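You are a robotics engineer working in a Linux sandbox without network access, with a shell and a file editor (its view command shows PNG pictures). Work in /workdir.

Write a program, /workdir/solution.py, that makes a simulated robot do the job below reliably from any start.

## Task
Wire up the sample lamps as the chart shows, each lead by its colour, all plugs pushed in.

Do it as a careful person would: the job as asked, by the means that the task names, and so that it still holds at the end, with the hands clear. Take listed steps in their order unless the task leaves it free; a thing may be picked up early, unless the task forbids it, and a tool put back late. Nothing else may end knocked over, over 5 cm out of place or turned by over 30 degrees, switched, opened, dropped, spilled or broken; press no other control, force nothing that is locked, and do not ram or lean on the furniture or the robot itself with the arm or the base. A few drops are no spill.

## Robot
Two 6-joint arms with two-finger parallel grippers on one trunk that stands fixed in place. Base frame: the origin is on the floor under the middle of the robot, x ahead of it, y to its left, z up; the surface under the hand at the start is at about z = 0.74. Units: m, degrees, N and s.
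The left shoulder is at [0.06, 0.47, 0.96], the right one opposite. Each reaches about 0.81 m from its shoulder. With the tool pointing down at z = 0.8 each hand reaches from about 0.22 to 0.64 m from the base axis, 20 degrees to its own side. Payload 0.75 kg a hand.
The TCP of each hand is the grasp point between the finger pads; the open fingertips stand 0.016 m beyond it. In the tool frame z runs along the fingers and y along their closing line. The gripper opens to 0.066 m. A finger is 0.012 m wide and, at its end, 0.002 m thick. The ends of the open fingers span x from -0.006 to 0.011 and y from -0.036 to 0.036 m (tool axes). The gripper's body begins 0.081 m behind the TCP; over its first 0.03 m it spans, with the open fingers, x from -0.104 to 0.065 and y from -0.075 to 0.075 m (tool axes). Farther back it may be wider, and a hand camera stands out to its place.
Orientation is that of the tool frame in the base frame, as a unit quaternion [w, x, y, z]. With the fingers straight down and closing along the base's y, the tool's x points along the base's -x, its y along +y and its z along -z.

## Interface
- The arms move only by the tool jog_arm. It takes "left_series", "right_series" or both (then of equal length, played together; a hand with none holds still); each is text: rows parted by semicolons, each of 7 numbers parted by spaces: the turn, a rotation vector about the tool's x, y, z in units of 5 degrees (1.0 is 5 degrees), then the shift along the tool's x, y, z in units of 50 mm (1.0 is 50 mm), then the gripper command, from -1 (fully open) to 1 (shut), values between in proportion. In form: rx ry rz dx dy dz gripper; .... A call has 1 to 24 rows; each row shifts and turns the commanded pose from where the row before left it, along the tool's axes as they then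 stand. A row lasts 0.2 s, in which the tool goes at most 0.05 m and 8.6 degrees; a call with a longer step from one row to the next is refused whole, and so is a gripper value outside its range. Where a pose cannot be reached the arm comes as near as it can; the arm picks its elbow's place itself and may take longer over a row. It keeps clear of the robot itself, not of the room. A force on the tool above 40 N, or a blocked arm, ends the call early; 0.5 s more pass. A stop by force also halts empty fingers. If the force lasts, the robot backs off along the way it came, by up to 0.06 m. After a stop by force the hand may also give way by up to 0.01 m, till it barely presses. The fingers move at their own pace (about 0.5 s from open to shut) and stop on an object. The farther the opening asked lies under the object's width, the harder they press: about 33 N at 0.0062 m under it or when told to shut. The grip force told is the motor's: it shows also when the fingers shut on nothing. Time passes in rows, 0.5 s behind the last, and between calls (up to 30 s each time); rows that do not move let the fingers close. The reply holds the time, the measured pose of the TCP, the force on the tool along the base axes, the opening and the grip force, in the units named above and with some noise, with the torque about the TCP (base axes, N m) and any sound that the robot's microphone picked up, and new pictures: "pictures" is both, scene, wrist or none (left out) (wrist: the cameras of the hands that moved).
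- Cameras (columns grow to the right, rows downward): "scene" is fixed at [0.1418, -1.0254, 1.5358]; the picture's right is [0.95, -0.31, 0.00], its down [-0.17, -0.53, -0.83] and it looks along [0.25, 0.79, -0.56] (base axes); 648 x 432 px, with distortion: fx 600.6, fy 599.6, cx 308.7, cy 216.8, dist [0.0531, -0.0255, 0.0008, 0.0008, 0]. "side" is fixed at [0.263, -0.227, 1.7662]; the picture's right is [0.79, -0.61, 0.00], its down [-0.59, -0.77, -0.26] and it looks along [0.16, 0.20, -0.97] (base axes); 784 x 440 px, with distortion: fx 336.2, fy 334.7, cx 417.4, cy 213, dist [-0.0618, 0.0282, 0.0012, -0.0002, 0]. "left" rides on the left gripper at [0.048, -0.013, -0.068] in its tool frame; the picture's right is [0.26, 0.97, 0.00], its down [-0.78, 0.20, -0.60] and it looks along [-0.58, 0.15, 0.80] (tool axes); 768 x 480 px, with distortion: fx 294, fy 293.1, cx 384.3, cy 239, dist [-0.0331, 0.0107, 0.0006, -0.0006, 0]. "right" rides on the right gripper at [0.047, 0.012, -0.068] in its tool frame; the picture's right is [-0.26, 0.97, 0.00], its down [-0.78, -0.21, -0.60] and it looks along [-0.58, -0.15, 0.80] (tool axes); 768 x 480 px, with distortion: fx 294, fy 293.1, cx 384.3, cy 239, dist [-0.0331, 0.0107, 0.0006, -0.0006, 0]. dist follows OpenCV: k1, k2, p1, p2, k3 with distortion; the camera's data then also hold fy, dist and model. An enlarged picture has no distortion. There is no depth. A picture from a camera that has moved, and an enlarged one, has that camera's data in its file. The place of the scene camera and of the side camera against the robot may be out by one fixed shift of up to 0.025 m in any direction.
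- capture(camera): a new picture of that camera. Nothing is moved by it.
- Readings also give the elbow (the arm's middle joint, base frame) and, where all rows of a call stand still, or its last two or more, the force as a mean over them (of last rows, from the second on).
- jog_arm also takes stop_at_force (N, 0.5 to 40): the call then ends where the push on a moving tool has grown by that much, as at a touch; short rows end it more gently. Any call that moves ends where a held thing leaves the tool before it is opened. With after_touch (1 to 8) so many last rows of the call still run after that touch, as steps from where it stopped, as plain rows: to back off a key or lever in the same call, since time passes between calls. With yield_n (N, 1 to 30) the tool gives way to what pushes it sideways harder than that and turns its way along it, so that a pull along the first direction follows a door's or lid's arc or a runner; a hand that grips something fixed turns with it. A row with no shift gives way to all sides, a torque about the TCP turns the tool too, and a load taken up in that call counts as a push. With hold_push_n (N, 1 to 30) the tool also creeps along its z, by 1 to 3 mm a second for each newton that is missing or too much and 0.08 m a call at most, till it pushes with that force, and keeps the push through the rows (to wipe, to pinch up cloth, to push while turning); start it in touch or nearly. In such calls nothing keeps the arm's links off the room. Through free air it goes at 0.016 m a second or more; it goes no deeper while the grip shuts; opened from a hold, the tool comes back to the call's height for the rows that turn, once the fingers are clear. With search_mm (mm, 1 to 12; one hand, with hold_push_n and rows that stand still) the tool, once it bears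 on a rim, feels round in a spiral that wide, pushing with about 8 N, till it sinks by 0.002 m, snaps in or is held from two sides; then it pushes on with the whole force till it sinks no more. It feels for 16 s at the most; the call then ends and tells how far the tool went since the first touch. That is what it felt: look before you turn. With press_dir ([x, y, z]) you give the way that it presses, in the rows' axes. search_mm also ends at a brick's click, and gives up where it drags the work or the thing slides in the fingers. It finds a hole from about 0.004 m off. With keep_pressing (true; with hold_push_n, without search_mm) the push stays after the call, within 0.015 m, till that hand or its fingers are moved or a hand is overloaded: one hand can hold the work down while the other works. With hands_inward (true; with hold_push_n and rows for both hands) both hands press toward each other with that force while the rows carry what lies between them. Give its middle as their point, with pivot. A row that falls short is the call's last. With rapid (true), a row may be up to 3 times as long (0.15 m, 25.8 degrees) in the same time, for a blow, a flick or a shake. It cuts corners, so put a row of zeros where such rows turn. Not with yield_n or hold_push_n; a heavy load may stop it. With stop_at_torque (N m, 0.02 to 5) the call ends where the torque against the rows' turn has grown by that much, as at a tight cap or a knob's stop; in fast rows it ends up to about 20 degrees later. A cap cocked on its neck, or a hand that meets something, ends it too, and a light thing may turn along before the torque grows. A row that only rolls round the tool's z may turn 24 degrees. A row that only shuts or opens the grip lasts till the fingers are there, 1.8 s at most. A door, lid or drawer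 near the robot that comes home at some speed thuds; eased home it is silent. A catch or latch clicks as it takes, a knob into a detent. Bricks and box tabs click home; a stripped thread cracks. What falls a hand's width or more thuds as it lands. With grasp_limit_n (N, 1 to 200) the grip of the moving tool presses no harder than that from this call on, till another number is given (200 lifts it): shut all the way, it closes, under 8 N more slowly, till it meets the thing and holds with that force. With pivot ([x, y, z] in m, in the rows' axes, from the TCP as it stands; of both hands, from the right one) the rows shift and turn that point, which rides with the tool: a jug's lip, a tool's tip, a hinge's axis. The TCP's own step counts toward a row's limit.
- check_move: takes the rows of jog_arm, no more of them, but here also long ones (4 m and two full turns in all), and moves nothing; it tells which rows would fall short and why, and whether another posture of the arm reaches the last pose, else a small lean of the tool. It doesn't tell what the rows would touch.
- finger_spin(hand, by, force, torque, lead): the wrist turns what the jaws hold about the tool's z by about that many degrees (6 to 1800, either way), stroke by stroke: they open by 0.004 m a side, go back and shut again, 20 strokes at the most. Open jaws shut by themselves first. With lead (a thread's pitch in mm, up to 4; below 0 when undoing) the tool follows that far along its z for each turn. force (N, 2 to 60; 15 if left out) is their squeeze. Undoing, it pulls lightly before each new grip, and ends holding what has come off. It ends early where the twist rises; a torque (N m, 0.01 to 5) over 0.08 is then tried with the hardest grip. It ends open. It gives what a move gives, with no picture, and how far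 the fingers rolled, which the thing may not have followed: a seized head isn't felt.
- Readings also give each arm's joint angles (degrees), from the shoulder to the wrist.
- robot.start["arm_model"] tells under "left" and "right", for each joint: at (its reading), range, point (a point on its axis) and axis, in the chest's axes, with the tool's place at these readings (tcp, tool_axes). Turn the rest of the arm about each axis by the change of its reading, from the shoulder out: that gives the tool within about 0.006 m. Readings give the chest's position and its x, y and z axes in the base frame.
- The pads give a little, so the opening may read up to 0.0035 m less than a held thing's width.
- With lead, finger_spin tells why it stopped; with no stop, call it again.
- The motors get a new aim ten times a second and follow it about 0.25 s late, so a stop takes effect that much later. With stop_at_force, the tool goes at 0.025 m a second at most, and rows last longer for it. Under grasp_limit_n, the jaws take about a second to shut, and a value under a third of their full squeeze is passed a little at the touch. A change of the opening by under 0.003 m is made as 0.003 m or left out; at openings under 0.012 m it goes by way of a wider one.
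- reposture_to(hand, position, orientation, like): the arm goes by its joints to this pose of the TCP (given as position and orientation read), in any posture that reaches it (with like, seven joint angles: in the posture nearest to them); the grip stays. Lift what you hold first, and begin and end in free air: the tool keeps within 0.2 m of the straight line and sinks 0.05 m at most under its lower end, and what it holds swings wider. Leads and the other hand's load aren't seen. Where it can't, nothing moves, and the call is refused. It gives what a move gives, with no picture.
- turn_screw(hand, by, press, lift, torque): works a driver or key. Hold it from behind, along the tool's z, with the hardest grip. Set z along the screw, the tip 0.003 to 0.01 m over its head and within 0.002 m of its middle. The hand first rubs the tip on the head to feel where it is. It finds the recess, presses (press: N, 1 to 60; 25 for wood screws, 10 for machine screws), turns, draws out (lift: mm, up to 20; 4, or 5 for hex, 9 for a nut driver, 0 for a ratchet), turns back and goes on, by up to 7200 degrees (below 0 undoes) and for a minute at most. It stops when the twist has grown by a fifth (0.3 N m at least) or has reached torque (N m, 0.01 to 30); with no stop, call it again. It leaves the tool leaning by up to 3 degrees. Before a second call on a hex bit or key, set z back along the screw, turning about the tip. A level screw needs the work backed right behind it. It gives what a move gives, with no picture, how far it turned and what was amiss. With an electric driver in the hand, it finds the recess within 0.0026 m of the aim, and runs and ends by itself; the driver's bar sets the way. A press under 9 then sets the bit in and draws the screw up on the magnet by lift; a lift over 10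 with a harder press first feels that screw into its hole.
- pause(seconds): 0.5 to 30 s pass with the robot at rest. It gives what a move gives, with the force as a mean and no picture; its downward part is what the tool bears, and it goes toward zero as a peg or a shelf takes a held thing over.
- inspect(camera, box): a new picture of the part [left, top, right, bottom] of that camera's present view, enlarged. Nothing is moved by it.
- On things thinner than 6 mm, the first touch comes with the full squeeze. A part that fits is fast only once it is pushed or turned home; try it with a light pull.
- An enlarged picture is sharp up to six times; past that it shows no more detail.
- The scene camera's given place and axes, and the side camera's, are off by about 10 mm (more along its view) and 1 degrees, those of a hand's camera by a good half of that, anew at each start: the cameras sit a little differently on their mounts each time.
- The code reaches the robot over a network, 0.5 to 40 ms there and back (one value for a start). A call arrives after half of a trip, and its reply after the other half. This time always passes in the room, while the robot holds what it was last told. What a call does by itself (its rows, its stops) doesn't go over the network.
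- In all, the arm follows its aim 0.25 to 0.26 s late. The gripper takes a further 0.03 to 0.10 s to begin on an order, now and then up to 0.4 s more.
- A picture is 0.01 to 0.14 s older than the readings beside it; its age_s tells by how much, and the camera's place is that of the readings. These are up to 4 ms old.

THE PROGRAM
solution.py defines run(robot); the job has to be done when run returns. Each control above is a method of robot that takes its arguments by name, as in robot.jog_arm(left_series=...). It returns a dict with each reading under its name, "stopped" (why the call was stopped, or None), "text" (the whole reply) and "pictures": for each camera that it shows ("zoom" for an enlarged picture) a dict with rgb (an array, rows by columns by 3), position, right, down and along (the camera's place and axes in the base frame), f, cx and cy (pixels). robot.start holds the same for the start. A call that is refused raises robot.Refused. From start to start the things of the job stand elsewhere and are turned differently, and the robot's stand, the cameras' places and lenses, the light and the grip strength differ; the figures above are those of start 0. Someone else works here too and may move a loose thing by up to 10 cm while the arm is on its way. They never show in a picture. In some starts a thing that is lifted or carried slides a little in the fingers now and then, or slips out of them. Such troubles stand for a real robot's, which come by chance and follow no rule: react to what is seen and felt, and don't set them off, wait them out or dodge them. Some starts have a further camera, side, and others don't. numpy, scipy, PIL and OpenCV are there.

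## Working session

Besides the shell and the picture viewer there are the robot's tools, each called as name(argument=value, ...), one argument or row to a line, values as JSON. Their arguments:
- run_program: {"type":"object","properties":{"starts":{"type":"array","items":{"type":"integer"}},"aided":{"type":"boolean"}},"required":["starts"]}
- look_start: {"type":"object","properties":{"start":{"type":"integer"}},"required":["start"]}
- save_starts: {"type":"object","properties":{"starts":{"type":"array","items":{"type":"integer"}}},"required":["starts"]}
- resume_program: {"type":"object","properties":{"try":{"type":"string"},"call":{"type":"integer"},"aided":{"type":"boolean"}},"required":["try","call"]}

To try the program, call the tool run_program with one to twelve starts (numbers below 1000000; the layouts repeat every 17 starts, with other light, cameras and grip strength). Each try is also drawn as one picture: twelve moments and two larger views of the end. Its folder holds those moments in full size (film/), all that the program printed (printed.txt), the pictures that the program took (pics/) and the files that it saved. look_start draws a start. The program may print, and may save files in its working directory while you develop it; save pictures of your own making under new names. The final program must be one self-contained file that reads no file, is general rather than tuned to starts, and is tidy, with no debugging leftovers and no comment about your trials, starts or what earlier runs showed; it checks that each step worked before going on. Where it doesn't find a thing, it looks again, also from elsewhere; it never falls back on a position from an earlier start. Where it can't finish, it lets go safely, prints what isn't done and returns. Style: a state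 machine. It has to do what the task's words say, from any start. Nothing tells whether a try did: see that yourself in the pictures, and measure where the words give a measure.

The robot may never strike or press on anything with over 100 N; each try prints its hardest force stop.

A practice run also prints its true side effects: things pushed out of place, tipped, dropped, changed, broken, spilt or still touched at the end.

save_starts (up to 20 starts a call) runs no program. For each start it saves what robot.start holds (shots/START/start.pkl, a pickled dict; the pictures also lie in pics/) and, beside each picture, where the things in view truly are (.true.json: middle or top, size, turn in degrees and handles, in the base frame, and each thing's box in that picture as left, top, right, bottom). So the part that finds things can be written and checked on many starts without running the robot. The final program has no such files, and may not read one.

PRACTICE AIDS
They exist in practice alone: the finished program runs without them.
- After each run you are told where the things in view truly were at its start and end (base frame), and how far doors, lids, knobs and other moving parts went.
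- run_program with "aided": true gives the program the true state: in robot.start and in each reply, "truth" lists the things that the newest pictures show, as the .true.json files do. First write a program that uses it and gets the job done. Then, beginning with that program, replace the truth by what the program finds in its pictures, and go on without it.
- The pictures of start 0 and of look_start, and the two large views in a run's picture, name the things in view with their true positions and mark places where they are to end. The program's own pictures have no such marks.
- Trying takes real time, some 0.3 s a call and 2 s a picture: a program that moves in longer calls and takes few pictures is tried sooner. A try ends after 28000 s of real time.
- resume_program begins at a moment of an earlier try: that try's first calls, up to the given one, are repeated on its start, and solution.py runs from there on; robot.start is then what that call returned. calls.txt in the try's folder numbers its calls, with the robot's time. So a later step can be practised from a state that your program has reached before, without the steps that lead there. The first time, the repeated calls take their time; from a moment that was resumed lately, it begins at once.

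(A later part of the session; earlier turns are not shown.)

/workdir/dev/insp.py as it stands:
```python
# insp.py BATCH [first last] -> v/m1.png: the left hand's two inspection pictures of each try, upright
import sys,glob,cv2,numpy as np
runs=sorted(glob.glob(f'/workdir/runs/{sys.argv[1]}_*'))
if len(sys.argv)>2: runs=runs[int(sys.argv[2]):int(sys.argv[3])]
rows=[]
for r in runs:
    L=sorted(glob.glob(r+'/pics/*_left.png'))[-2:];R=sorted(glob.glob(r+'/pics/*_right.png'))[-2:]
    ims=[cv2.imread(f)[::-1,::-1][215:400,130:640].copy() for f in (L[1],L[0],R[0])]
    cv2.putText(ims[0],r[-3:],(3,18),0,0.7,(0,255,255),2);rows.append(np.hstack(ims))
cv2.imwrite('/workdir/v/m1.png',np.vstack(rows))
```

View /workdir/v/m1.png

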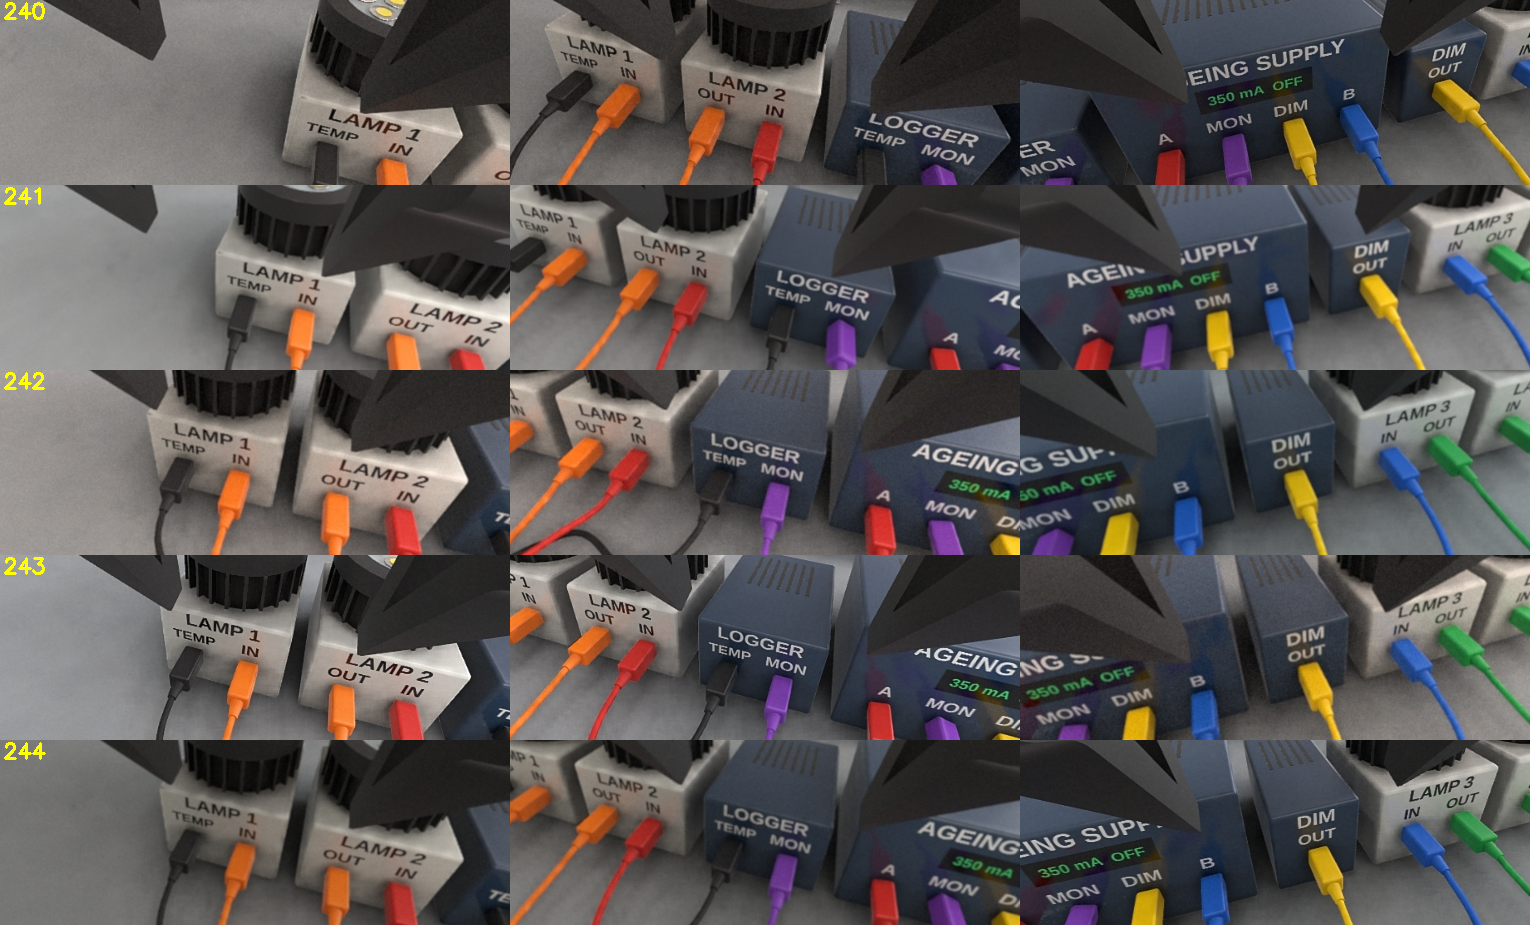

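run_program(
  starts=[250,252,253,254,255,256,262,265,269,274,275,276],
)

```text
start 250: the program ran to its end; ended at 860 s after 450 calls; force stops 0; side effects: none; picture: runs/046_start250/film.png
truly, at the start (base frame, m): red lead middle [0.273, 0.115, 0.742]; red plug middle [0.37, 0.168, 0.747], turned -75.0 degrees; red plug middle [0.384, 0.117, 0.747], turned -75.0 degrees; orange lead middle [0.309, 0.401, 0.742]; orange plug middle [0.419, 0.407, 0.747], turned -100.0 degrees; orange plug middle [0.409, 0.356, 0.747], turned -100.0 degrees; blue lead middle [0.303, -0.014, 0.742]; blue plug middle [0.411, -0.035, 0.747], turned -115.0 degrees; blue plug middle [0.389, -0.082, 0.747], turned -115.0 degrees; green lead middle [0.276, -0.193, 0.742]; green plug middle [0.371, -0.137, 0.747], turned -73.0 degrees; green plug middle [0.386, -0.187, 0.747], turned -73.0 degrees; yellow lead middle [0.315, -0.356, 0.742]; yellow plug middle [0.393, -0.279, 0.747], turned -59.0 degrees; yellow plug middle [0.42, -0.323, 0.747], turned -59.0 degrees; purple lead middle [0.363, 0.07, 0.742]
truly, at the end (base frame, m): red lead middle [0.397, 0.186, 0.756]; red plug middle [0.496, 0.27, 0.77], turned -90.0 degrees; red plug middle [0.495, 0.098, 0.769], turned -90.0 degrees; orange lead middle [0.39, 0.337, 0.753]; orange plug middle [0.495, 0.375, 0.769], turned -90.0 degrees; orange plug middle [0.496, 0.31, 0.77], turned -90.0 degrees; blue lead middle [0.394, -0.091, 0.753]; blue plug middle [0.495, -0.022, 0.769], turned -90.0 degrees; blue plug middle [0.496, -0.164, 0.77], turned -90.0 degrees; green lead middle [0.39, -0.237, 0.754]; green plug middle [0.495, -0.204, 0.769], turned -90.0 degrees; green plug middle [0.496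, -0.269, 0.77], turned -90.0 degrees; yellow lead middle [0.392, -0.039, 0.754]; yellow plug middle [0.495, 0.018, 0.769], turned -90.0 degrees; yellow plug middle [0.496, -0.094, 0.77], turned -90.0 degrees; purple lead middle [0.391, 0.114, 0.753]
All leads are plugged in as the chart shows.

start 252: the program ran to its end; ended at 924 s after 484 calls; force stops 0; side effects: none; picture: runs/046_start252/film.png
truly, at the start (base frame, m): red lead middle [0.363, 0.059, 0.742]; red plug middle [0.469, 0.09, 0.747], turned -88.0 degrees; red plug middle [0.471, 0.038, 0.747], turned -88.0 degrees; orange lead middle [0.325, 0.275, 0.742]; orange plug middle [0.433, 0.296, 0.747], turned -92.0 degrees; orange plug middle [0.43, 0.244, 0.747], turned -93.0 degrees; blue lead middle [0.277, -0.173, 0.742]; blue plug middle [0.376, -0.121, 0.747], turned -75.0 degrees; blue plug middle [0.385, -0.17, 0.747], turned -73.0 degrees; green lead middle [0.309, -0.211, 0.745]; green plug middle [0.415, -0.228, 0.747], turned -111.0 degrees; green plug middle [0.402, -0.271, 0.747], turned -114.0 degrees; yellow lead middle [0.319, -0.332, 0.742]; yellow plug middle [0.425, -0.36, 0.747], turned -118.0 degrees; yellow plug middle [0.401, -0.406, 0.747], turned -118.0 degrees; purple lead middle [0.32, -0.044, 0.742]
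truly, at the end (base frame, m): red lead middle [0.397, 0.084, 0.753]; red plug middle [0.495, 0.17, 0.769], turned -90.0 degrees; red plug middle [0.495, -0.002, 0.769], turned -91.0 degrees; orange lead middle [0.39, 0.243, 0.752]; orange plug middle [0.495, 0.275, 0.769], turned -90.0 degrees; orange plug middle [0.495, 0.21, 0.769], turned -90.0 degrees; blue lead middle [0.394, -0.194, 0.754]; blue plug middle [0.496, -0.122, 0.77], turned -90.0 degrees; blue plug middle [0.496, -0.264, 0.77], turned -90.0 degrees; green lead middle [0.39, -0.337, 0.755]; green plug middle [0.496, -0.304, 0.77], turned -90.0 degrees; green plug middle [0.496, -0.369, 0.77], turned -90.0 degrees; yellow lead middle [0.392, -0.141, 0.754]; yellow plug middle [0.495, -0.082, 0.769], turned -90.0 degrees; yellow plug middle [0.496, -0.194, 0.77], turned -90.0 degrees; purple lead middle [0.391, 0.012, 0.756]
All leads are plugged in as the chart shows.

start 253: the program ran to its end; ended at 877 s after 452 calls; force stops 0; side effects: none; picture: runs/046_start253/film.png
truly, at the start (base frame, m): red lead middle [0.274, 0.097, 0.742]; red plug middle [0.362, 0.163, 0.747], turned -67.0 degrees; red plug middle [0.383, 0.115, 0.747], turned -67.0 degrees; orange lead middle [0.361, 0.368, 0.742]; orange plug middle [0.467, 0.396, 0.747], turned -89.0 degrees; orange plug middle [0.468, 0.344, 0.747], turned -89.0 degrees; blue lead middle [0.285, -0.024, 0.742]; blue plug middle [0.394, -0.01, 0.747], turned -96.0 degrees; blue plug middle [0.388, -0.062, 0.747], turned -96.0 degrees; green lead middle [0.353, -0.127, 0.742]; green plug middle [0.461, -0.103, 0.747], turned -91.0 degrees; green plug middle [0.459, -0.155, 0.747], turned -92.0 degrees;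 yellow lead middle [0.33, -0.197, 0.744]; yellow plug middle [0.435, -0.229, 0.747], turned -121.0 degrees; yellow plug middle [0.409, -0.274, 0.747], turned -123.0 degrees; purple lead middle [0.357, 0.101, 0.744]
truly, at the end (base frame, m): red lead middle [0.397, 0.181, 0.754]; red plug middle [0.496, 0.27, 0.771], turned -90.0 degrees; red plug middle [0.495, 0.098, 0.769], turned -90.0 degrees; orange lead middle [0.39, 0.337, 0.753]; orange plug middle [0.495, 0.375, 0.769], turned -90.0 degrees; orange plug middle [0.495, 0.31, 0.769], turned -90.0 degrees; blue lead middle [0.394, -0.094, 0.753]; blue plug middle [0.495, -0.022, 0.769], turned -89.0 degrees; blue plug middle [0.495, -0.164, 0.769], turned -91.0 degrees; green lead middle [0.39, -0.233, 0.754]; green plug middle [0.495, -0.204, 0.769], turned -90.0 degrees; green plug middle [0.496, -0.269, 0.77], turned -90.0 degrees; yellow lead middle [0.392, -0.038, 0.754]; yellow plug middle [0.495, 0.018, 0.769], turned -90.0 degrees; yellow plug middle [0.496, -0.094, 0.77], turned -90.0 degrees; purple lead middle [0.395, 0.109, 0.754]
All leads are plugged in as the chart shows.

start 254: the program ran to its end; ended at 794 s after 412 calls; force stops 0; side effects: none; picture: runs/046_start254/film.png
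truly, at the start (base frame, m): red lead middle [0.368, 0.019, 0.742]; red plug middle [0.478, 0.015, 0.747], turned -106.0 degrees; red plug middle [0.464, -0.035, 0.747], turned -106.0 degrees; orange lead middle [0.416, 0.327, 0.742]; orange plug middle [0.521, 0.294, 0.747], turned -121.0 degrees; orange plug middle [0.494, 0.25, 0.747], turned -121.0 degrees; blue lead middle [0.377, -0.219, 0.742]; blue plug middle [0.485, -0.197, 0.747], turned -92.0 degrees; blue plug middle [0.483, -0.249, 0.747], turned -93.0 degrees; green lead middle [0.396, -0.351, 0.742]; green plug middle [0.492, -0.297, 0.747], turned -74.0 degrees; green plug middle [0.506, -0.347, 0.747], turned -76.0 degrees; yellow lead middle [0.327, -0.4, 0.744]; yellow plug middle [0.435, -0.407, 0.748], turned -104.0 degrees; yellow plug middle [0.427, -0.442, 0.747], turned -102.0 degrees; purple lead middle [0.399, -0.105, 0.742]
truly, at the end (base frame, m): red lead middle [0.447, 0.036, 0.754]; red plug middle [0.546, 0.12, 0.77], turned -90.0 degrees; red plug middle [0.545, -0.052, 0.769], turned -90.0 degrees; orange lead middle [0.44, 0.187, 0.753]; orange plug middle [0.546, 0.225, 0.77], turned -90.0 degrees; orange plug middle [0.545, 0.16, 0.769], turned -90.0 degrees; blue lead middle [0.444, -0.241, 0.753]; blue plug middle [0.545, -0.172, 0.769], turned -90.0 degrees; blue plug middle [0.545, -0.314, 0.769], turned -90.0 degrees; green lead middle [0.44, -0.385, 0.753]; green plug middle [0.545, -0.354, 0.769], turned -90.0 degrees; green plug middle [0.545, -0.419, 0.769], turned -91.0 degrees; yellow lead middle [0.442, -0.189, 0.755]; yellow plug middle [0.545, -0.132, 0.769], turned -90.0 degrees; yellow plug middle [0.546, -0.244, 0.77], turned -90.0 degrees; purple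 lead middle [0.441, -0.036, 0.754]
All leads are plugged in as the chart shows.

start 255: the program ran to its end; ended at 849 s after 436 calls; force stops 0; side effects: none; picture: runs/046_start255/film.png
truly, at the start (base frame, m): red lead middle [0.329, 0.059, 0.742]; red plug middle [0.402, 0.14, 0.747], turned -56.0 degrees; red plug middle [0.432, 0.098, 0.747], turned -55.0 degrees; orange lead middle [0.326, 0.353, 0.742]; orange plug middle [0.429, 0.391, 0.747], turned -83.0 degrees; orange plug middle [0.435, 0.34, 0.747], turned -83.0 degrees; blue lead middle [0.294, -0.078, 0.742]; blue plug middle [0.403, -0.062, 0.747], turned -96.0 degrees; blue plug middle [0.398, -0.114, 0.747], turned -96.0 degrees; green lead middle [0.319, -0.197, 0.742]; green plug middle [0.422, -0.158, 0.747], turned -83.0 degrees; green plug middle [0.428, -0.21, 0.747], turned -83.0 degrees; yellow lead middle [0.355, -0.379, 0.742]; yellow plug middle [0.45, -0.323, 0.747], turned -73.0 degrees; yellow plug middle [0.465, -0.373, 0.747], turned -73.0 degrees; purple lead middle [0.31, 0.011, 0.744]
truly, at the end (base frame, m): red lead middle [0.397, 0.135, 0.753]; red plug middle [0.496, 0.22, 0.77], turned -89.0 degrees; red plug middle [0.495, 0.048, 0.769], turned -91.0 degrees; orange lead middle [0.39, 0.287, 0.753]; orange plug middle [0.495, 0.325, 0.769], turned -90.0 degrees; orange plug middle [0.495, 0.26, 0.769], turned -90.0 degrees; blue lead middle [0.394, -0.141, 0.753]; blue plug middle [0.496, -0.072, 0.77], turned -90.0 degrees; blue plug middle [0.495, -0.214, 0.769], turned -90.0 degrees; green lead middle [0.39, -0.286, 0.754]; green plug middle [0.495, -0.254, 0.769], turned -90.0 degrees; green plug middle [0.496, -0.319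, 0.77], turned -90.0 degrees; yellow lead middle [0.392, -0.089, 0.754]; yellow plug middle [0.495, -0.032, 0.769], turned -90.0 degrees; yellow plug middle [0.496, -0.144, 0.77], turned -90.0 degrees; purple lead middle [0.391, 0.063, 0.753]
All leads are plugged in as the chart shows.

start 256: the program ran to its end; ended at 813 s after 415 calls; force stops 0; side effects: none; picture: runs/046_start256/film.png
truly, at the start (base frame, m): red lead middle [0.285, 0.088, 0.742]; red plug middle [0.392, 0.112, 0.747], turned -91.0 degrees; red plug middle [0.391, 0.06, 0.747], turned -91.0 degrees; orange lead middle [0.348, 0.371, 0.742]; orange plug middle [0.458, 0.374, 0.747], turned -102.0 degrees; orange plug middle [0.446, 0.323, 0.747], turned -102.0 degrees; blue lead middle [0.313, -0.049, 0.742]; blue plug middle [0.419, -0.081, 0.747], turned -121.0 degrees; blue plug middle [0.391, -0.125, 0.747], turned -118.0 degrees; green lead middle [0.304, -0.217, 0.742]; green plug middle [0.41, -0.19, 0.747], turned -89.0 degrees; green plug middle [0.411, -0.242, 0.747], turned -89.0 degrees; yellow lead middle [0.359, -0.372, 0.742]; yellow plug middle [0.467, -0.351, 0.747], turned -93.0 degrees; yellow plug middle [0.465, -0.403, 0.747], turned -93.0 degrees; purple lead middle [0.297, -0.011, 0.744]
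truly, at the end (base frame, m): red lead middle [0.397, 0.133, 0.753]; red plug middle [0.495, 0.22, 0.769], turned -90.0 degrees; red plug middle [0.495, 0.048, 0.769], turned -91.0 degrees; orange lead middle [0.39, 0.288, 0.754]; orange plug middle [0.495, 0.325, 0.769], turned -90.0 degrees; orange plug middle [0.495, 0.26, 0.769], turned -90.0 degrees; blue lead middle [0.394, -0.141, 0.753]; blue plug middle [0.496, -0.072, 0.77], turned -90.0 degrees; blue plug middle [0.496, -0.214, 0.77], turned -90.0 degrees; green lead middle [0.441, -0.222, 0.763]; green plug middle [0.495, -0.254, 0.77], turned -91.0 degrees; green plug middle [0.495, -0.318, 0.77], turned -93.0 degrees; yellow lead middle [0.392, -0.095, 0.754]; yellow plug middle [0.496, -0.032, 0.77], turned -90.0 degrees; yellow plug middle [0.496, -0.144, 0.769], turned -90.0 degrees; purple lead middle [0.391, 0.062, 0.754]
All leads are plugged in as the chart shows.

start 262: the program ran to its end; ended at 879 s after 460 calls; force stops 0; side effects: none; picture: runs/046_start262/film.png
truly, at the start (base frame, m): red lead middle [0.312, 0.104, 0.742]; red plug middle [0.415, 0.067, 0.747], turned -123.0 degrees; red plug middle [0.387, 0.023, 0.747], turned -123.0 degrees; orange lead middle [0.322, 0.278, 0.742]; orange plug middle [0.425, 0.317, 0.747], turned -83.0 degrees; orange plug middle [0.431, 0.265, 0.747], turned -83.0 degrees; blue lead middle [0.313, -0.099, 0.742]; blue plug middle [0.413, -0.145, 0.747], turned -129.0 degrees; blue plug middle [0.38, -0.185, 0.747], turned -129.0 degrees; green lead middle [0.35, -0.237, 0.742]; green plug middle [0.46, -0.236, 0.747], turned -103.0 degrees; green plug middle [0.449, -0.286, 0.747], turned -103.0 degrees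; yellow lead middle [0.285, -0.384, 0.742]; yellow plug middle [0.391, -0.355, 0.747], turned -88.0 degrees; yellow plug middle [0.393, -0.407, 0.747], turned -88.0 degrees; purple lead middle [0.354, 0.015, 0.743]
truly, at the end (base frame, m): red lead middle [0.397, 0.084, 0.753]; red plug middle [0.496, 0.17, 0.77], turned -90.0 degrees; red plug middle [0.495, -0.002, 0.769], turned -90.0 degrees; orange lead middle [0.39, 0.241, 0.753]; orange plug middle [0.495, 0.275, 0.769], turned -90.0 degrees; orange plug middle [0.496, 0.21, 0.769], turned -90.0 degrees; blue lead middle [0.394, -0.191, 0.753]; blue plug middle [0.495, -0.122, 0.769], turned -90.0 degrees; blue plug middle [0.495, -0.264, 0.769], turned -90.0 degrees; green lead middle [0.39, -0.337, 0.754]; green plug middle [0.495, -0.304, 0.769], turned -90.0 degrees; green plug middle [0.496, -0.369, 0.77], turned -90.0 degrees; yellow lead middle [0.392, -0.139, 0.755]; yellow plug middle [0.496, -0.082, 0.77], turned -90.0 degrees; yellow plug middle [0.496, -0.194, 0.77], turned -90.0 degrees; purple lead middle [0.392, 0.005, 0.754]
All leads are plugged in as the chart shows.

start 265: the program ran to its end; ended at 938 s after 489 calls; force stops 0; side effects: none; picture: runs/046_start265/film.png
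truly, at the start (base frame, m): red lead middle [0.286, 0.168, 0.743]; red plug middle [0.397, 0.175, 0.747], turned -100.0 degrees; red plug middle [0.386, 0.124, 0.747], turned -96.0 degrees; orange lead middle [0.329, 0.401, 0.742]; orange plug middle [0.435, 0.372, 0.747], turned -119.0 degrees; orange plug middle [0.41, 0.326, 0.747], turned -119.0 degrees; blue lead middle [0.318, -0.1, 0.742]; blue plug middle [0.405, -0.034, 0.747], turned -67.0 degrees; blue plug middle [0.426, -0.081, 0.747], turned -67.0 degrees; green lead middle [0.263, -0.167, 0.744]; green plug middle [0.369, -0.145, 0.747], turned -87.0 degrees; green plug middle [0.371, -0.177, 0.747], turned -84.0 degrees; yellow lead middle [0.322, -0.252, 0.742]; yellow plug middle [0.432, -0.248, 0.747], turned -101.0 degrees; yellow plug middle [0.422, -0.299, 0.747], turned -101.0 degrees; purple lead middle [0.366, 0.092, 0.743]
truly, at the end (base frame, m): red lead middle [0.398, 0.178, 0.755]; red plug middle [0.496, 0.27, 0.77], turned -90.0 degrees; red plug middle [0.495, 0.098, 0.77], turned -91.0 degrees; orange lead middle [0.39, 0.348, 0.753]; orange plug middle [0.495, 0.375, 0.769], turned -90.0 degrees; orange plug middle [0.495, 0.31, 0.769], turned -90.0 degrees; blue lead middle [0.394, -0.091, 0.753]; blue plug middle [0.495, -0.022, 0.769], turned -90.0 degrees; blue plug middle [0.496, -0.164, 0.77], turned -90.0 degrees; green lead middle [0.39, -0.237, 0.754]; green plug middle [0.496, -0.204, 0.77], turned -90.0 degrees; green plug middle [0.496, -0.269, 0.77], turned -90.0 degrees; yellow lead middle [0.391, -0.04, 0.756]; yellow plug middle [0.495, 0.017, 0.769], turned -88.0 degrees; yellow plug middle [0.495, -0.094, 0.771], turned -90.0 degrees; purple lead middle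 [0.393, 0.1, 0.757]
All leads are plugged in as the chart shows.

start 269: the program ran to its end; ended at 936 s after 486 calls; force stops 0; side effects: none; picture: runs/046_start269/film.png
truly, at the start (base frame, m): red lead middle [0.363, 0.059, 0.742]; red plug middle [0.469, 0.09, 0.747], turned -88.0 degrees; red plug middle [0.471, 0.038, 0.747], turned -88.0 degrees; orange lead middle [0.325, 0.275, 0.742]; orange plug middle [0.433, 0.296, 0.747], turned -92.0 degrees; orange plug middle [0.43, 0.244, 0.747], turned -93.0 degrees; blue lead middle [0.277, -0.173, 0.742]; blue plug middle [0.376, -0.121, 0.747], turned -75.0 degrees; blue plug middle [0.385, -0.17, 0.747], turned -73.0 degrees; green lead middle [0.309, -0.211, 0.745]; green plug middle [0.415, -0.228, 0.747], turned -111.0 degrees; green plug middle [0.402, -0.271, 0.747], turned -114.0 degrees; yellow lead middle [0.319, -0.332, 0.742]; yellow plug middle [0.425, -0.36, 0.747], turned -118.0 degrees; yellow plug middle [0.401, -0.406, 0.747], turned -118.0 degrees; purple lead middle [0.32, -0.044, 0.742]
truly, at the end (base frame, m): red lead middle [0.397, 0.084, 0.753]; red plug middle [0.496, 0.17, 0.77], turned -89.0 degrees; red plug middle [0.495, -0.002, 0.769], turned -91.0 degrees; orange lead middle [0.39, 0.242, 0.753]; orange plug middle [0.495, 0.275, 0.769], turned -90.0 degrees; orange plug middle [0.495, 0.21, 0.769], turned -90.0 degrees; blue lead middle [0.394, -0.194, 0.753]; blue plug middle [0.496, -0.122, 0.77], turned -89.0 degrees; blue plug middle [0.496, -0.264, 0.77], turned -90.0 degrees; green lead middle [0.39, -0.336, 0.754]; green plug middle [0.496, -0.304, 0.77], turned -90.0 degrees; green plug middle [0.496, -0.369, 0.77],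 turned -90.0 degrees; yellow lead middle [0.391, -0.137, 0.754]; yellow plug middle [0.495, -0.082, 0.769], turned -90.0 degrees; yellow plug middle [0.496, -0.194, 0.77], turned -90.0 degrees; purple lead middle [0.391, 0.013, 0.754]
All leads are plugged in as the chart shows.

start 274: the program ran to its end; ended at 784 s after 415 calls; force stops 0; side effects: none; picture: runs/046_start274/film.png
truly, at the start (base frame, m): red lead middle [0.317, 0.015, 0.744]; red plug middle [0.427, 0.029, 0.747], turned -94.0 degrees; red plug middle [0.419, -0.023, 0.747], turned -101.0 degrees; orange lead middle [0.36, 0.271, 0.742]; orange plug middle [0.47, 0.276, 0.747], turned -101.0 degrees; orange plug middle [0.46, 0.225, 0.747], turned -101.0 degrees; blue lead middle [0.325, -0.146, 0.742]; blue plug middle [0.434, -0.176, 0.747], turned -116.0 degrees; blue plug middle [0.403, -0.218, 0.747], turned -116.0 degrees; green lead middle [0.318, -0.296, 0.742]; green plug middle [0.423, -0.263, 0.747], turned -86.0 degrees; green plug middle [0.426, -0.315, 0.747], turned -86.0 degrees; yellow lead middle [0.353, -0.372, 0.742]; yellow plug middle [0.463, -0.382, 0.747], turned -109.0 degrees; yellow plug middle [0.446, -0.431, 0.747], turned -109.0 degrees; purple lead middle [0.325, -0.099, 0.744]
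truly, at the end (base frame, m): red lead middle [0.397, 0.035, 0.753]; red plug middle [0.495, 0.12, 0.769], turned -90.0 degrees; red plug middle [0.495, -0.052, 0.769], turned -90.0 degrees; orange lead middle [0.39, 0.187, 0.753]; orange plug middle [0.496, 0.225, 0.769], turned -90.0 degrees; orange plug middle [0.495, 0.16, 0.769], turned -90.0 degrees; blue lead middle [0.394, -0.242, 0.754]; blue plug middle [0.496, -0.172, 0.77], turned -90.0 degrees; blue plug middle [0.496, -0.314, 0.77], turned -90.0 degrees; green lead middle [0.39, -0.388, 0.755]; green plug middle [0.496, -0.354, 0.77], turned -90.0 degrees; green plug middle [0.496, -0.419, 0.77], turned -90.0 degrees; yellow lead middle [0.391, -0.189, 0.755]; yellow plug middle [0.495, -0.132, 0.769], turned -90.0 degrees; yellow plug middle [0.495, -0.244, 0.771], turned -90.0 degrees; purple lead middle [0.391, -0.036, 0.754]
All leads are plugged in as the chart shows.

start 275: the program ran to its end; ended at 781 s after 407 calls; force stops 0; side effects: none; picture: runs/046_start275/film.png
truly, at the start (base frame, m): red lead middle [0.327, 0.071, 0.742]; red plug middle [0.437, 0.079, 0.747], turned -100.0 degrees; red plug middle [0.428, 0.027, 0.747], turned -100.0 degrees; orange lead middle [0.34, 0.234, 0.742]; orange plug middle [0.438, 0.288, 0.747], turned -74.0 degrees; orange plug middle [0.447, 0.239, 0.747], turned -77.0 degrees; blue lead middle [0.324, -0.147, 0.742]; blue plug middle [0.434, -0.141, 0.747], turned -101.0 degrees; blue plug middle [0.424, -0.192, 0.747], turned -101.0 degrees; green lead middle [0.302, -0.218, 0.742]; green plug middle [0.41, -0.236, 0.747], turned -113.0 degrees; green plug middle [0.39, -0.284, 0.747], turned -113.0 degrees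; yellow lead middle [0.345, -0.368, 0.742]; yellow plug middle [0.453, -0.347, 0.747], turned -93.0 degrees; yellow plug middle [0.451, -0.399, 0.747], turned -93.0 degrees; purple lead middle [0.293, -0.078, 0.742]
truly, at the end (base frame, m): red lead middle [0.397, 0.084, 0.754]; red plug middle [0.495, 0.17, 0.769], turned -90.0 degrees; red plug middle [0.495, -0.002, 0.769], turned -90.0 degrees; orange lead middle [0.39, 0.248, 0.753]; orange plug middle [0.496, 0.275, 0.77], turned -90.0 degrees; orange plug middle [0.496, 0.21, 0.769], turned -90.0 degrees; blue lead middle [0.394, -0.191, 0.754]; blue plug middle [0.496, -0.122, 0.77], turned -90.0 degrees; blue plug middle [0.495, -0.264, 0.769], turned -90.0 degrees; green lead middle [0.39, -0.335, 0.753]; green plug middle [0.495, -0.304, 0.769], turned -90.0 degrees; green plug middle [0.495, -0.369, 0.77], turned -90.0 degrees; yellow lead middle [0.392, -0.139, 0.754]; yellow plug middle [0.495, -0.082, 0.769], turned -90.0 degrees; yellow plug middle [0.496, -0.194, 0.77], turned -90.0 degrees; purple lead middle [0.391, 0.015, 0.754]
All leads are plugged in as the chart shows.

start 276: the program ran to its end; ended at 905 s after 459 calls; force stops 0; side effects: none; picture: runs/046_start276/film.png
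truly, at the start (base frame, m): red lead middle [0.262, 0.077, 0.744]; red plug middle [0.355, 0.115, 0.747], turned -90.0 degrees; red plug middle [0.377, 0.072, 0.747], turned -80.0 degrees; orange lead middle [0.276, 0.327, 0.742]; orange plug middle [0.385, 0.343, 0.747], turned -95.0 degrees; orange plug middle [0.38, 0.292, 0.747], turned -95.0 degrees; blue lead middle [0.325, -0.141, 0.743]; blue plug middle [0.42, -0.088, 0.747], turned -74.0 degrees; blue plug middle [0.436, -0.136, 0.747], turned -78.0 degrees; green lead middle [0.271, -0.223, 0.744]; green plug middle [0.38, -0.203, 0.747], turned -91.0 degrees; green plug middle [0.377, -0.253, 0.748], turned -95.0 degrees; yellow lead middle [0.322, -0.281, 0.742]; yellow plug middle [0.431, -0.296, 0.747], turned -112.0 degrees; yellow plug middle [0.411, -0.345, 0.747], turned -112.0 degrees; purple lead middle [0.346, 0.022, 0.742]
truly, at the end (base frame, m): red lead middle [0.403, 0.159, 0.761]; red plug middle [0.495, 0.22, 0.771], turned -90.0 degrees; red plug middle [0.496, 0.048, 0.77], turned -90.0 degrees; orange lead middle [0.39, 0.286, 0.752]; orange plug middle [0.495, 0.325, 0.769], turned -90.0 degrees; orange plug middle [0.495, 0.26, 0.769], turned -90.0 degrees; blue lead middle [0.394, -0.142, 0.754]; blue plug middle [0.496, -0.072, 0.77], turned -90.0 degrees; blue plug middle [0.496, -0.214, 0.77], turned -90.0 degrees; green lead middle [0.39, -0.287, 0.754]; green plug middle [0.495, -0.254, 0.769], turned -90.0 degrees; green plug middle [0.496, -0.319, 0.77], turned -90.0 degrees; yellow lead middle [0.392, -0.089, 0.755]; yellow plug middle [0.495, -0.032, 0.77], turned -90.0 degrees; yellow plug middle [0.495, -0.144, 0.771], turned -90.0 degrees; purple lead middle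 [0.391, 0.063, 0.754]
All leads are plugged in as the chart shows.
```

```bash
cd /workdir; cmp solution.py dev/final_046.py && cmp solution.py runs/046_start276/solution.py && echo same; python3 dev/insp.py 046 0 6; cp v/m1.png v/i1.png; python3 dev/insp.py 046 6 12; cp v/m1.png v/i2.png; ls runs/046_start256/film | tail -4; head -c 1500 runs/046_start256/calls.txt | head -8 | cut -c1-200; grep -il "thud\|pop\|stopped" runs/046_*/calls.txt
```

```text
same
08_441s.png
09_605s.png
10_710s.png
11_813s.png
1 1.6 s reposture_to
2 3.3 s reposture_to
3 5.2 s jog_arm
4 5.9 s jog_arm
5 9.9 s jog_arm
6 10.7 s jog_arm
7 15.4 s jog_arm
8 16.2 s jog_arm
```

View /workdir/v/i1.png

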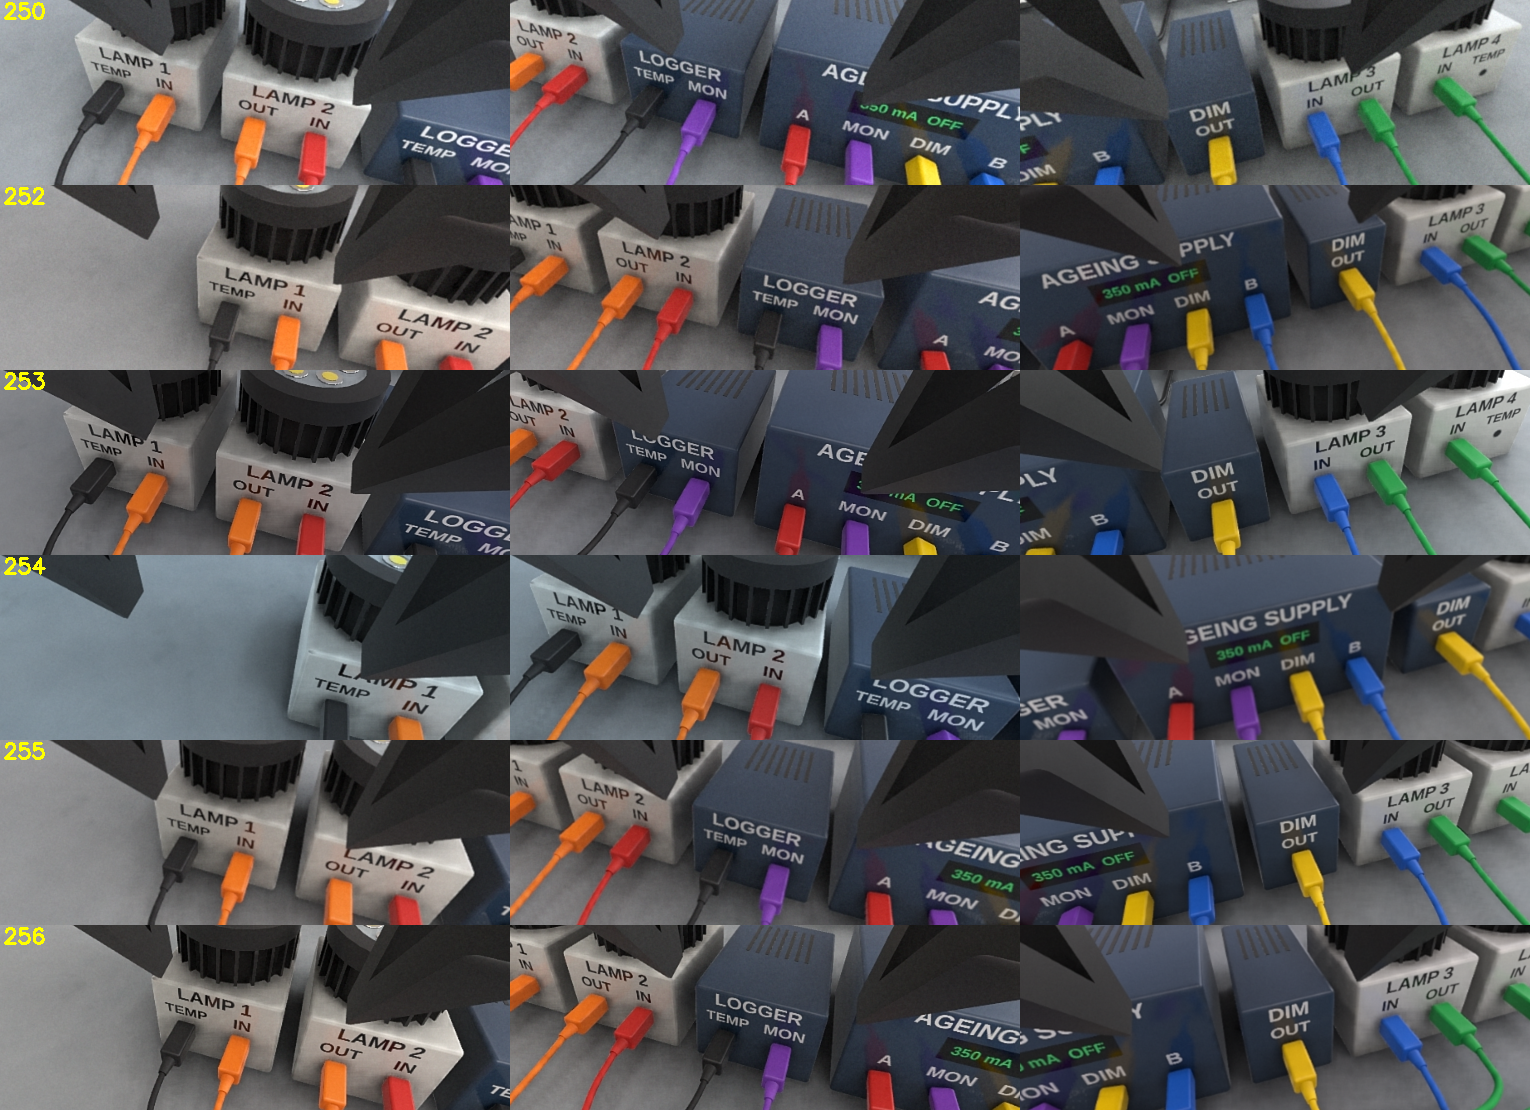

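View /workdir/v/i2.png

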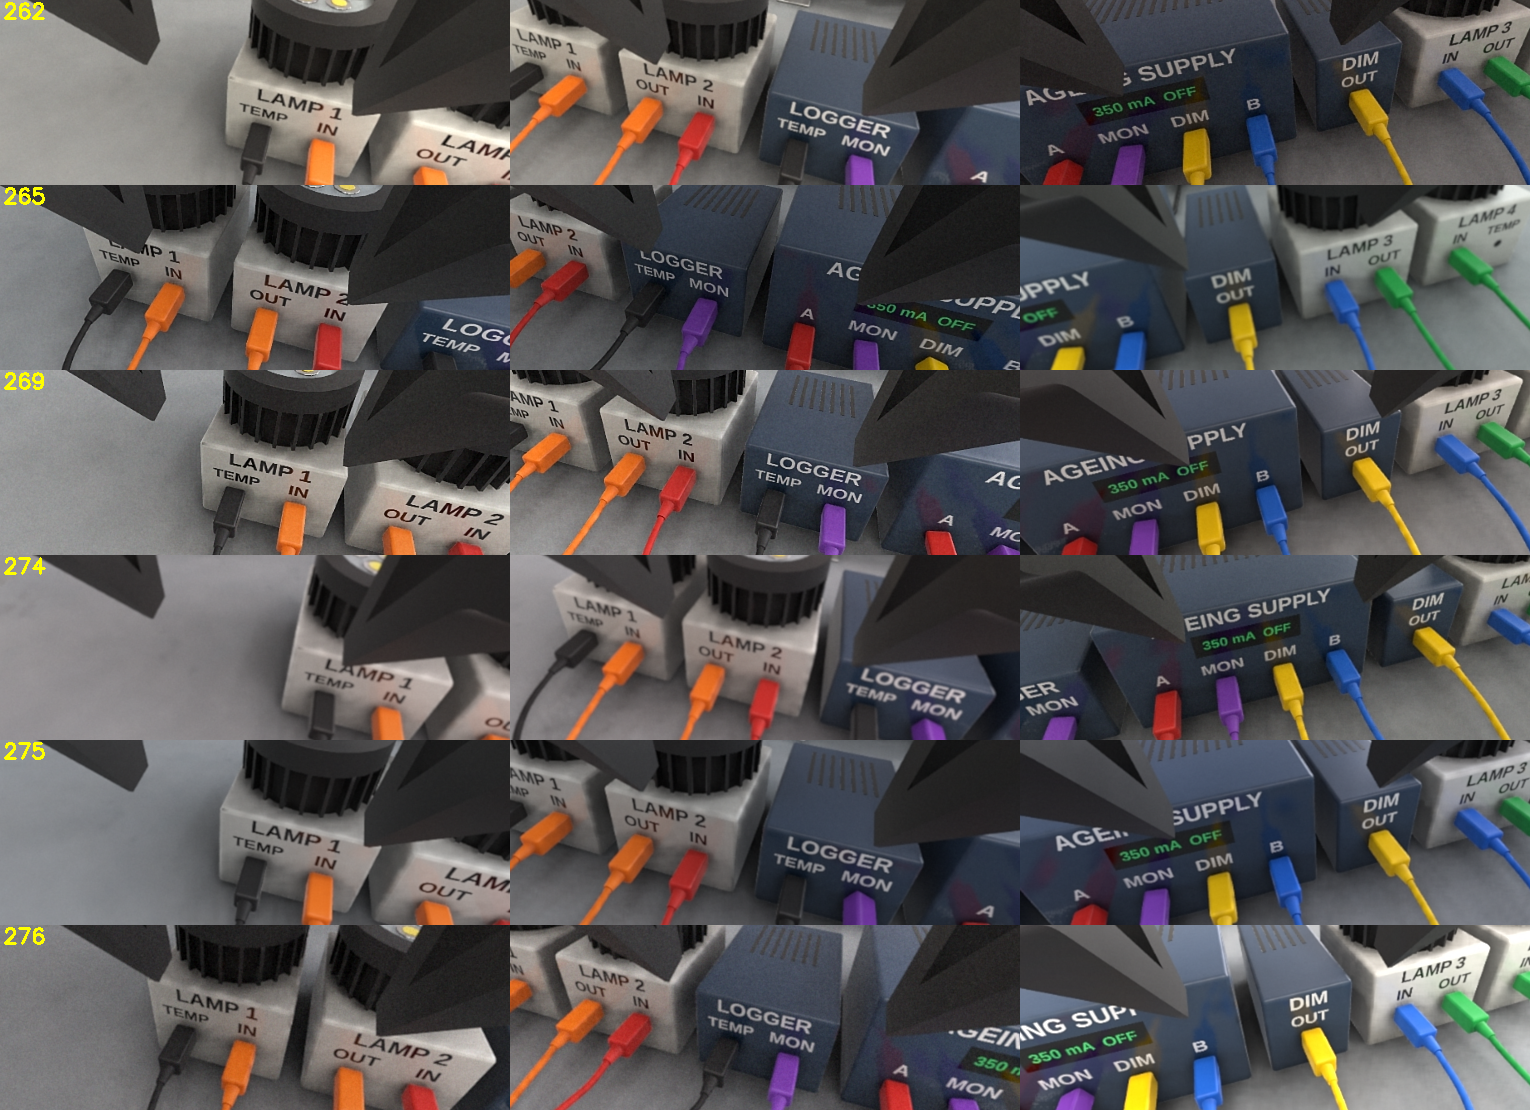

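View /workdir/runs/046_start256/film.png

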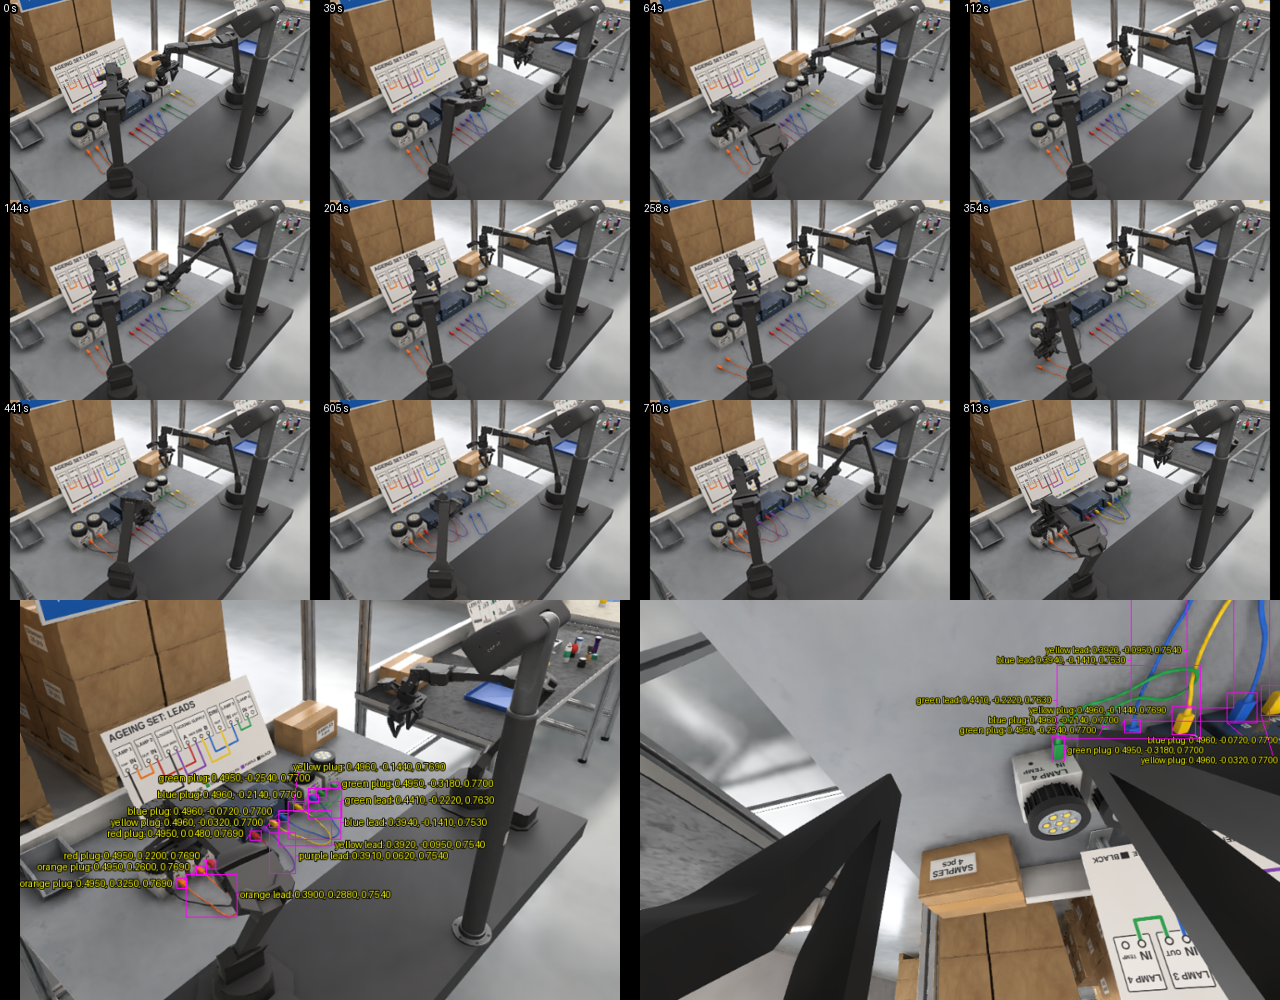

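```bash
cd /workdir; python3 - <<'E'
import glob,cv2,numpy as np
r='runs/046_start254'
L=sorted(glob.glob(r+'/pics/*_left.png'))[-2];R=sorted(glob.glob(r+'/pics/*_right.png'))[-2]
cv2.imwrite('v/m1.png',np.hstack([cv2.imread(f)[::-1,::-1][200:] for f in (L,R)]))
E
grep -n "open(\|pickle\|truth\|DEV\|imwrite\|print(" solution.py; grep -c "" solution.py; cat runs/046_*/printed.txt | sort | uniq -c
```

```text
1495:            print('Not done: the sockets or the chart could not be made out.')
1497:            print('Not done:', ', '.join(f'{colour} plug in socket {socket + 1} from the left'
1500:            print('All leads are plugged in as the chart shows.')
1504
     12 All leads are plugged in as the chart shows.
```

View /workdir/v/m1.png

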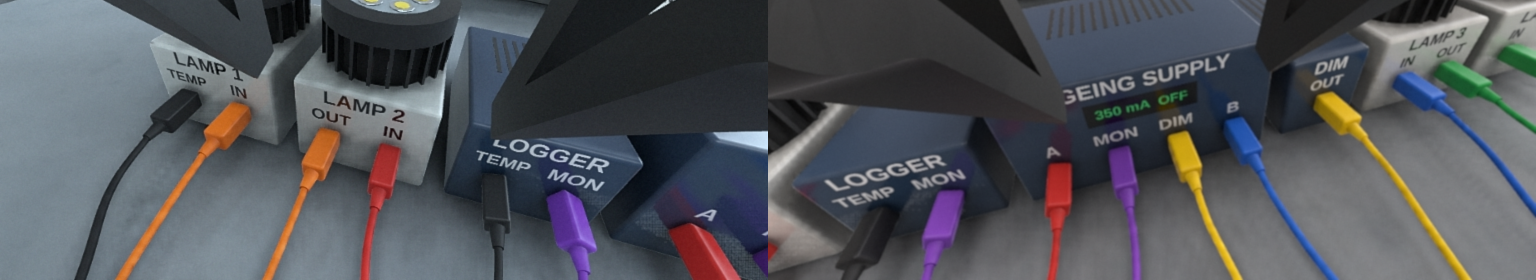

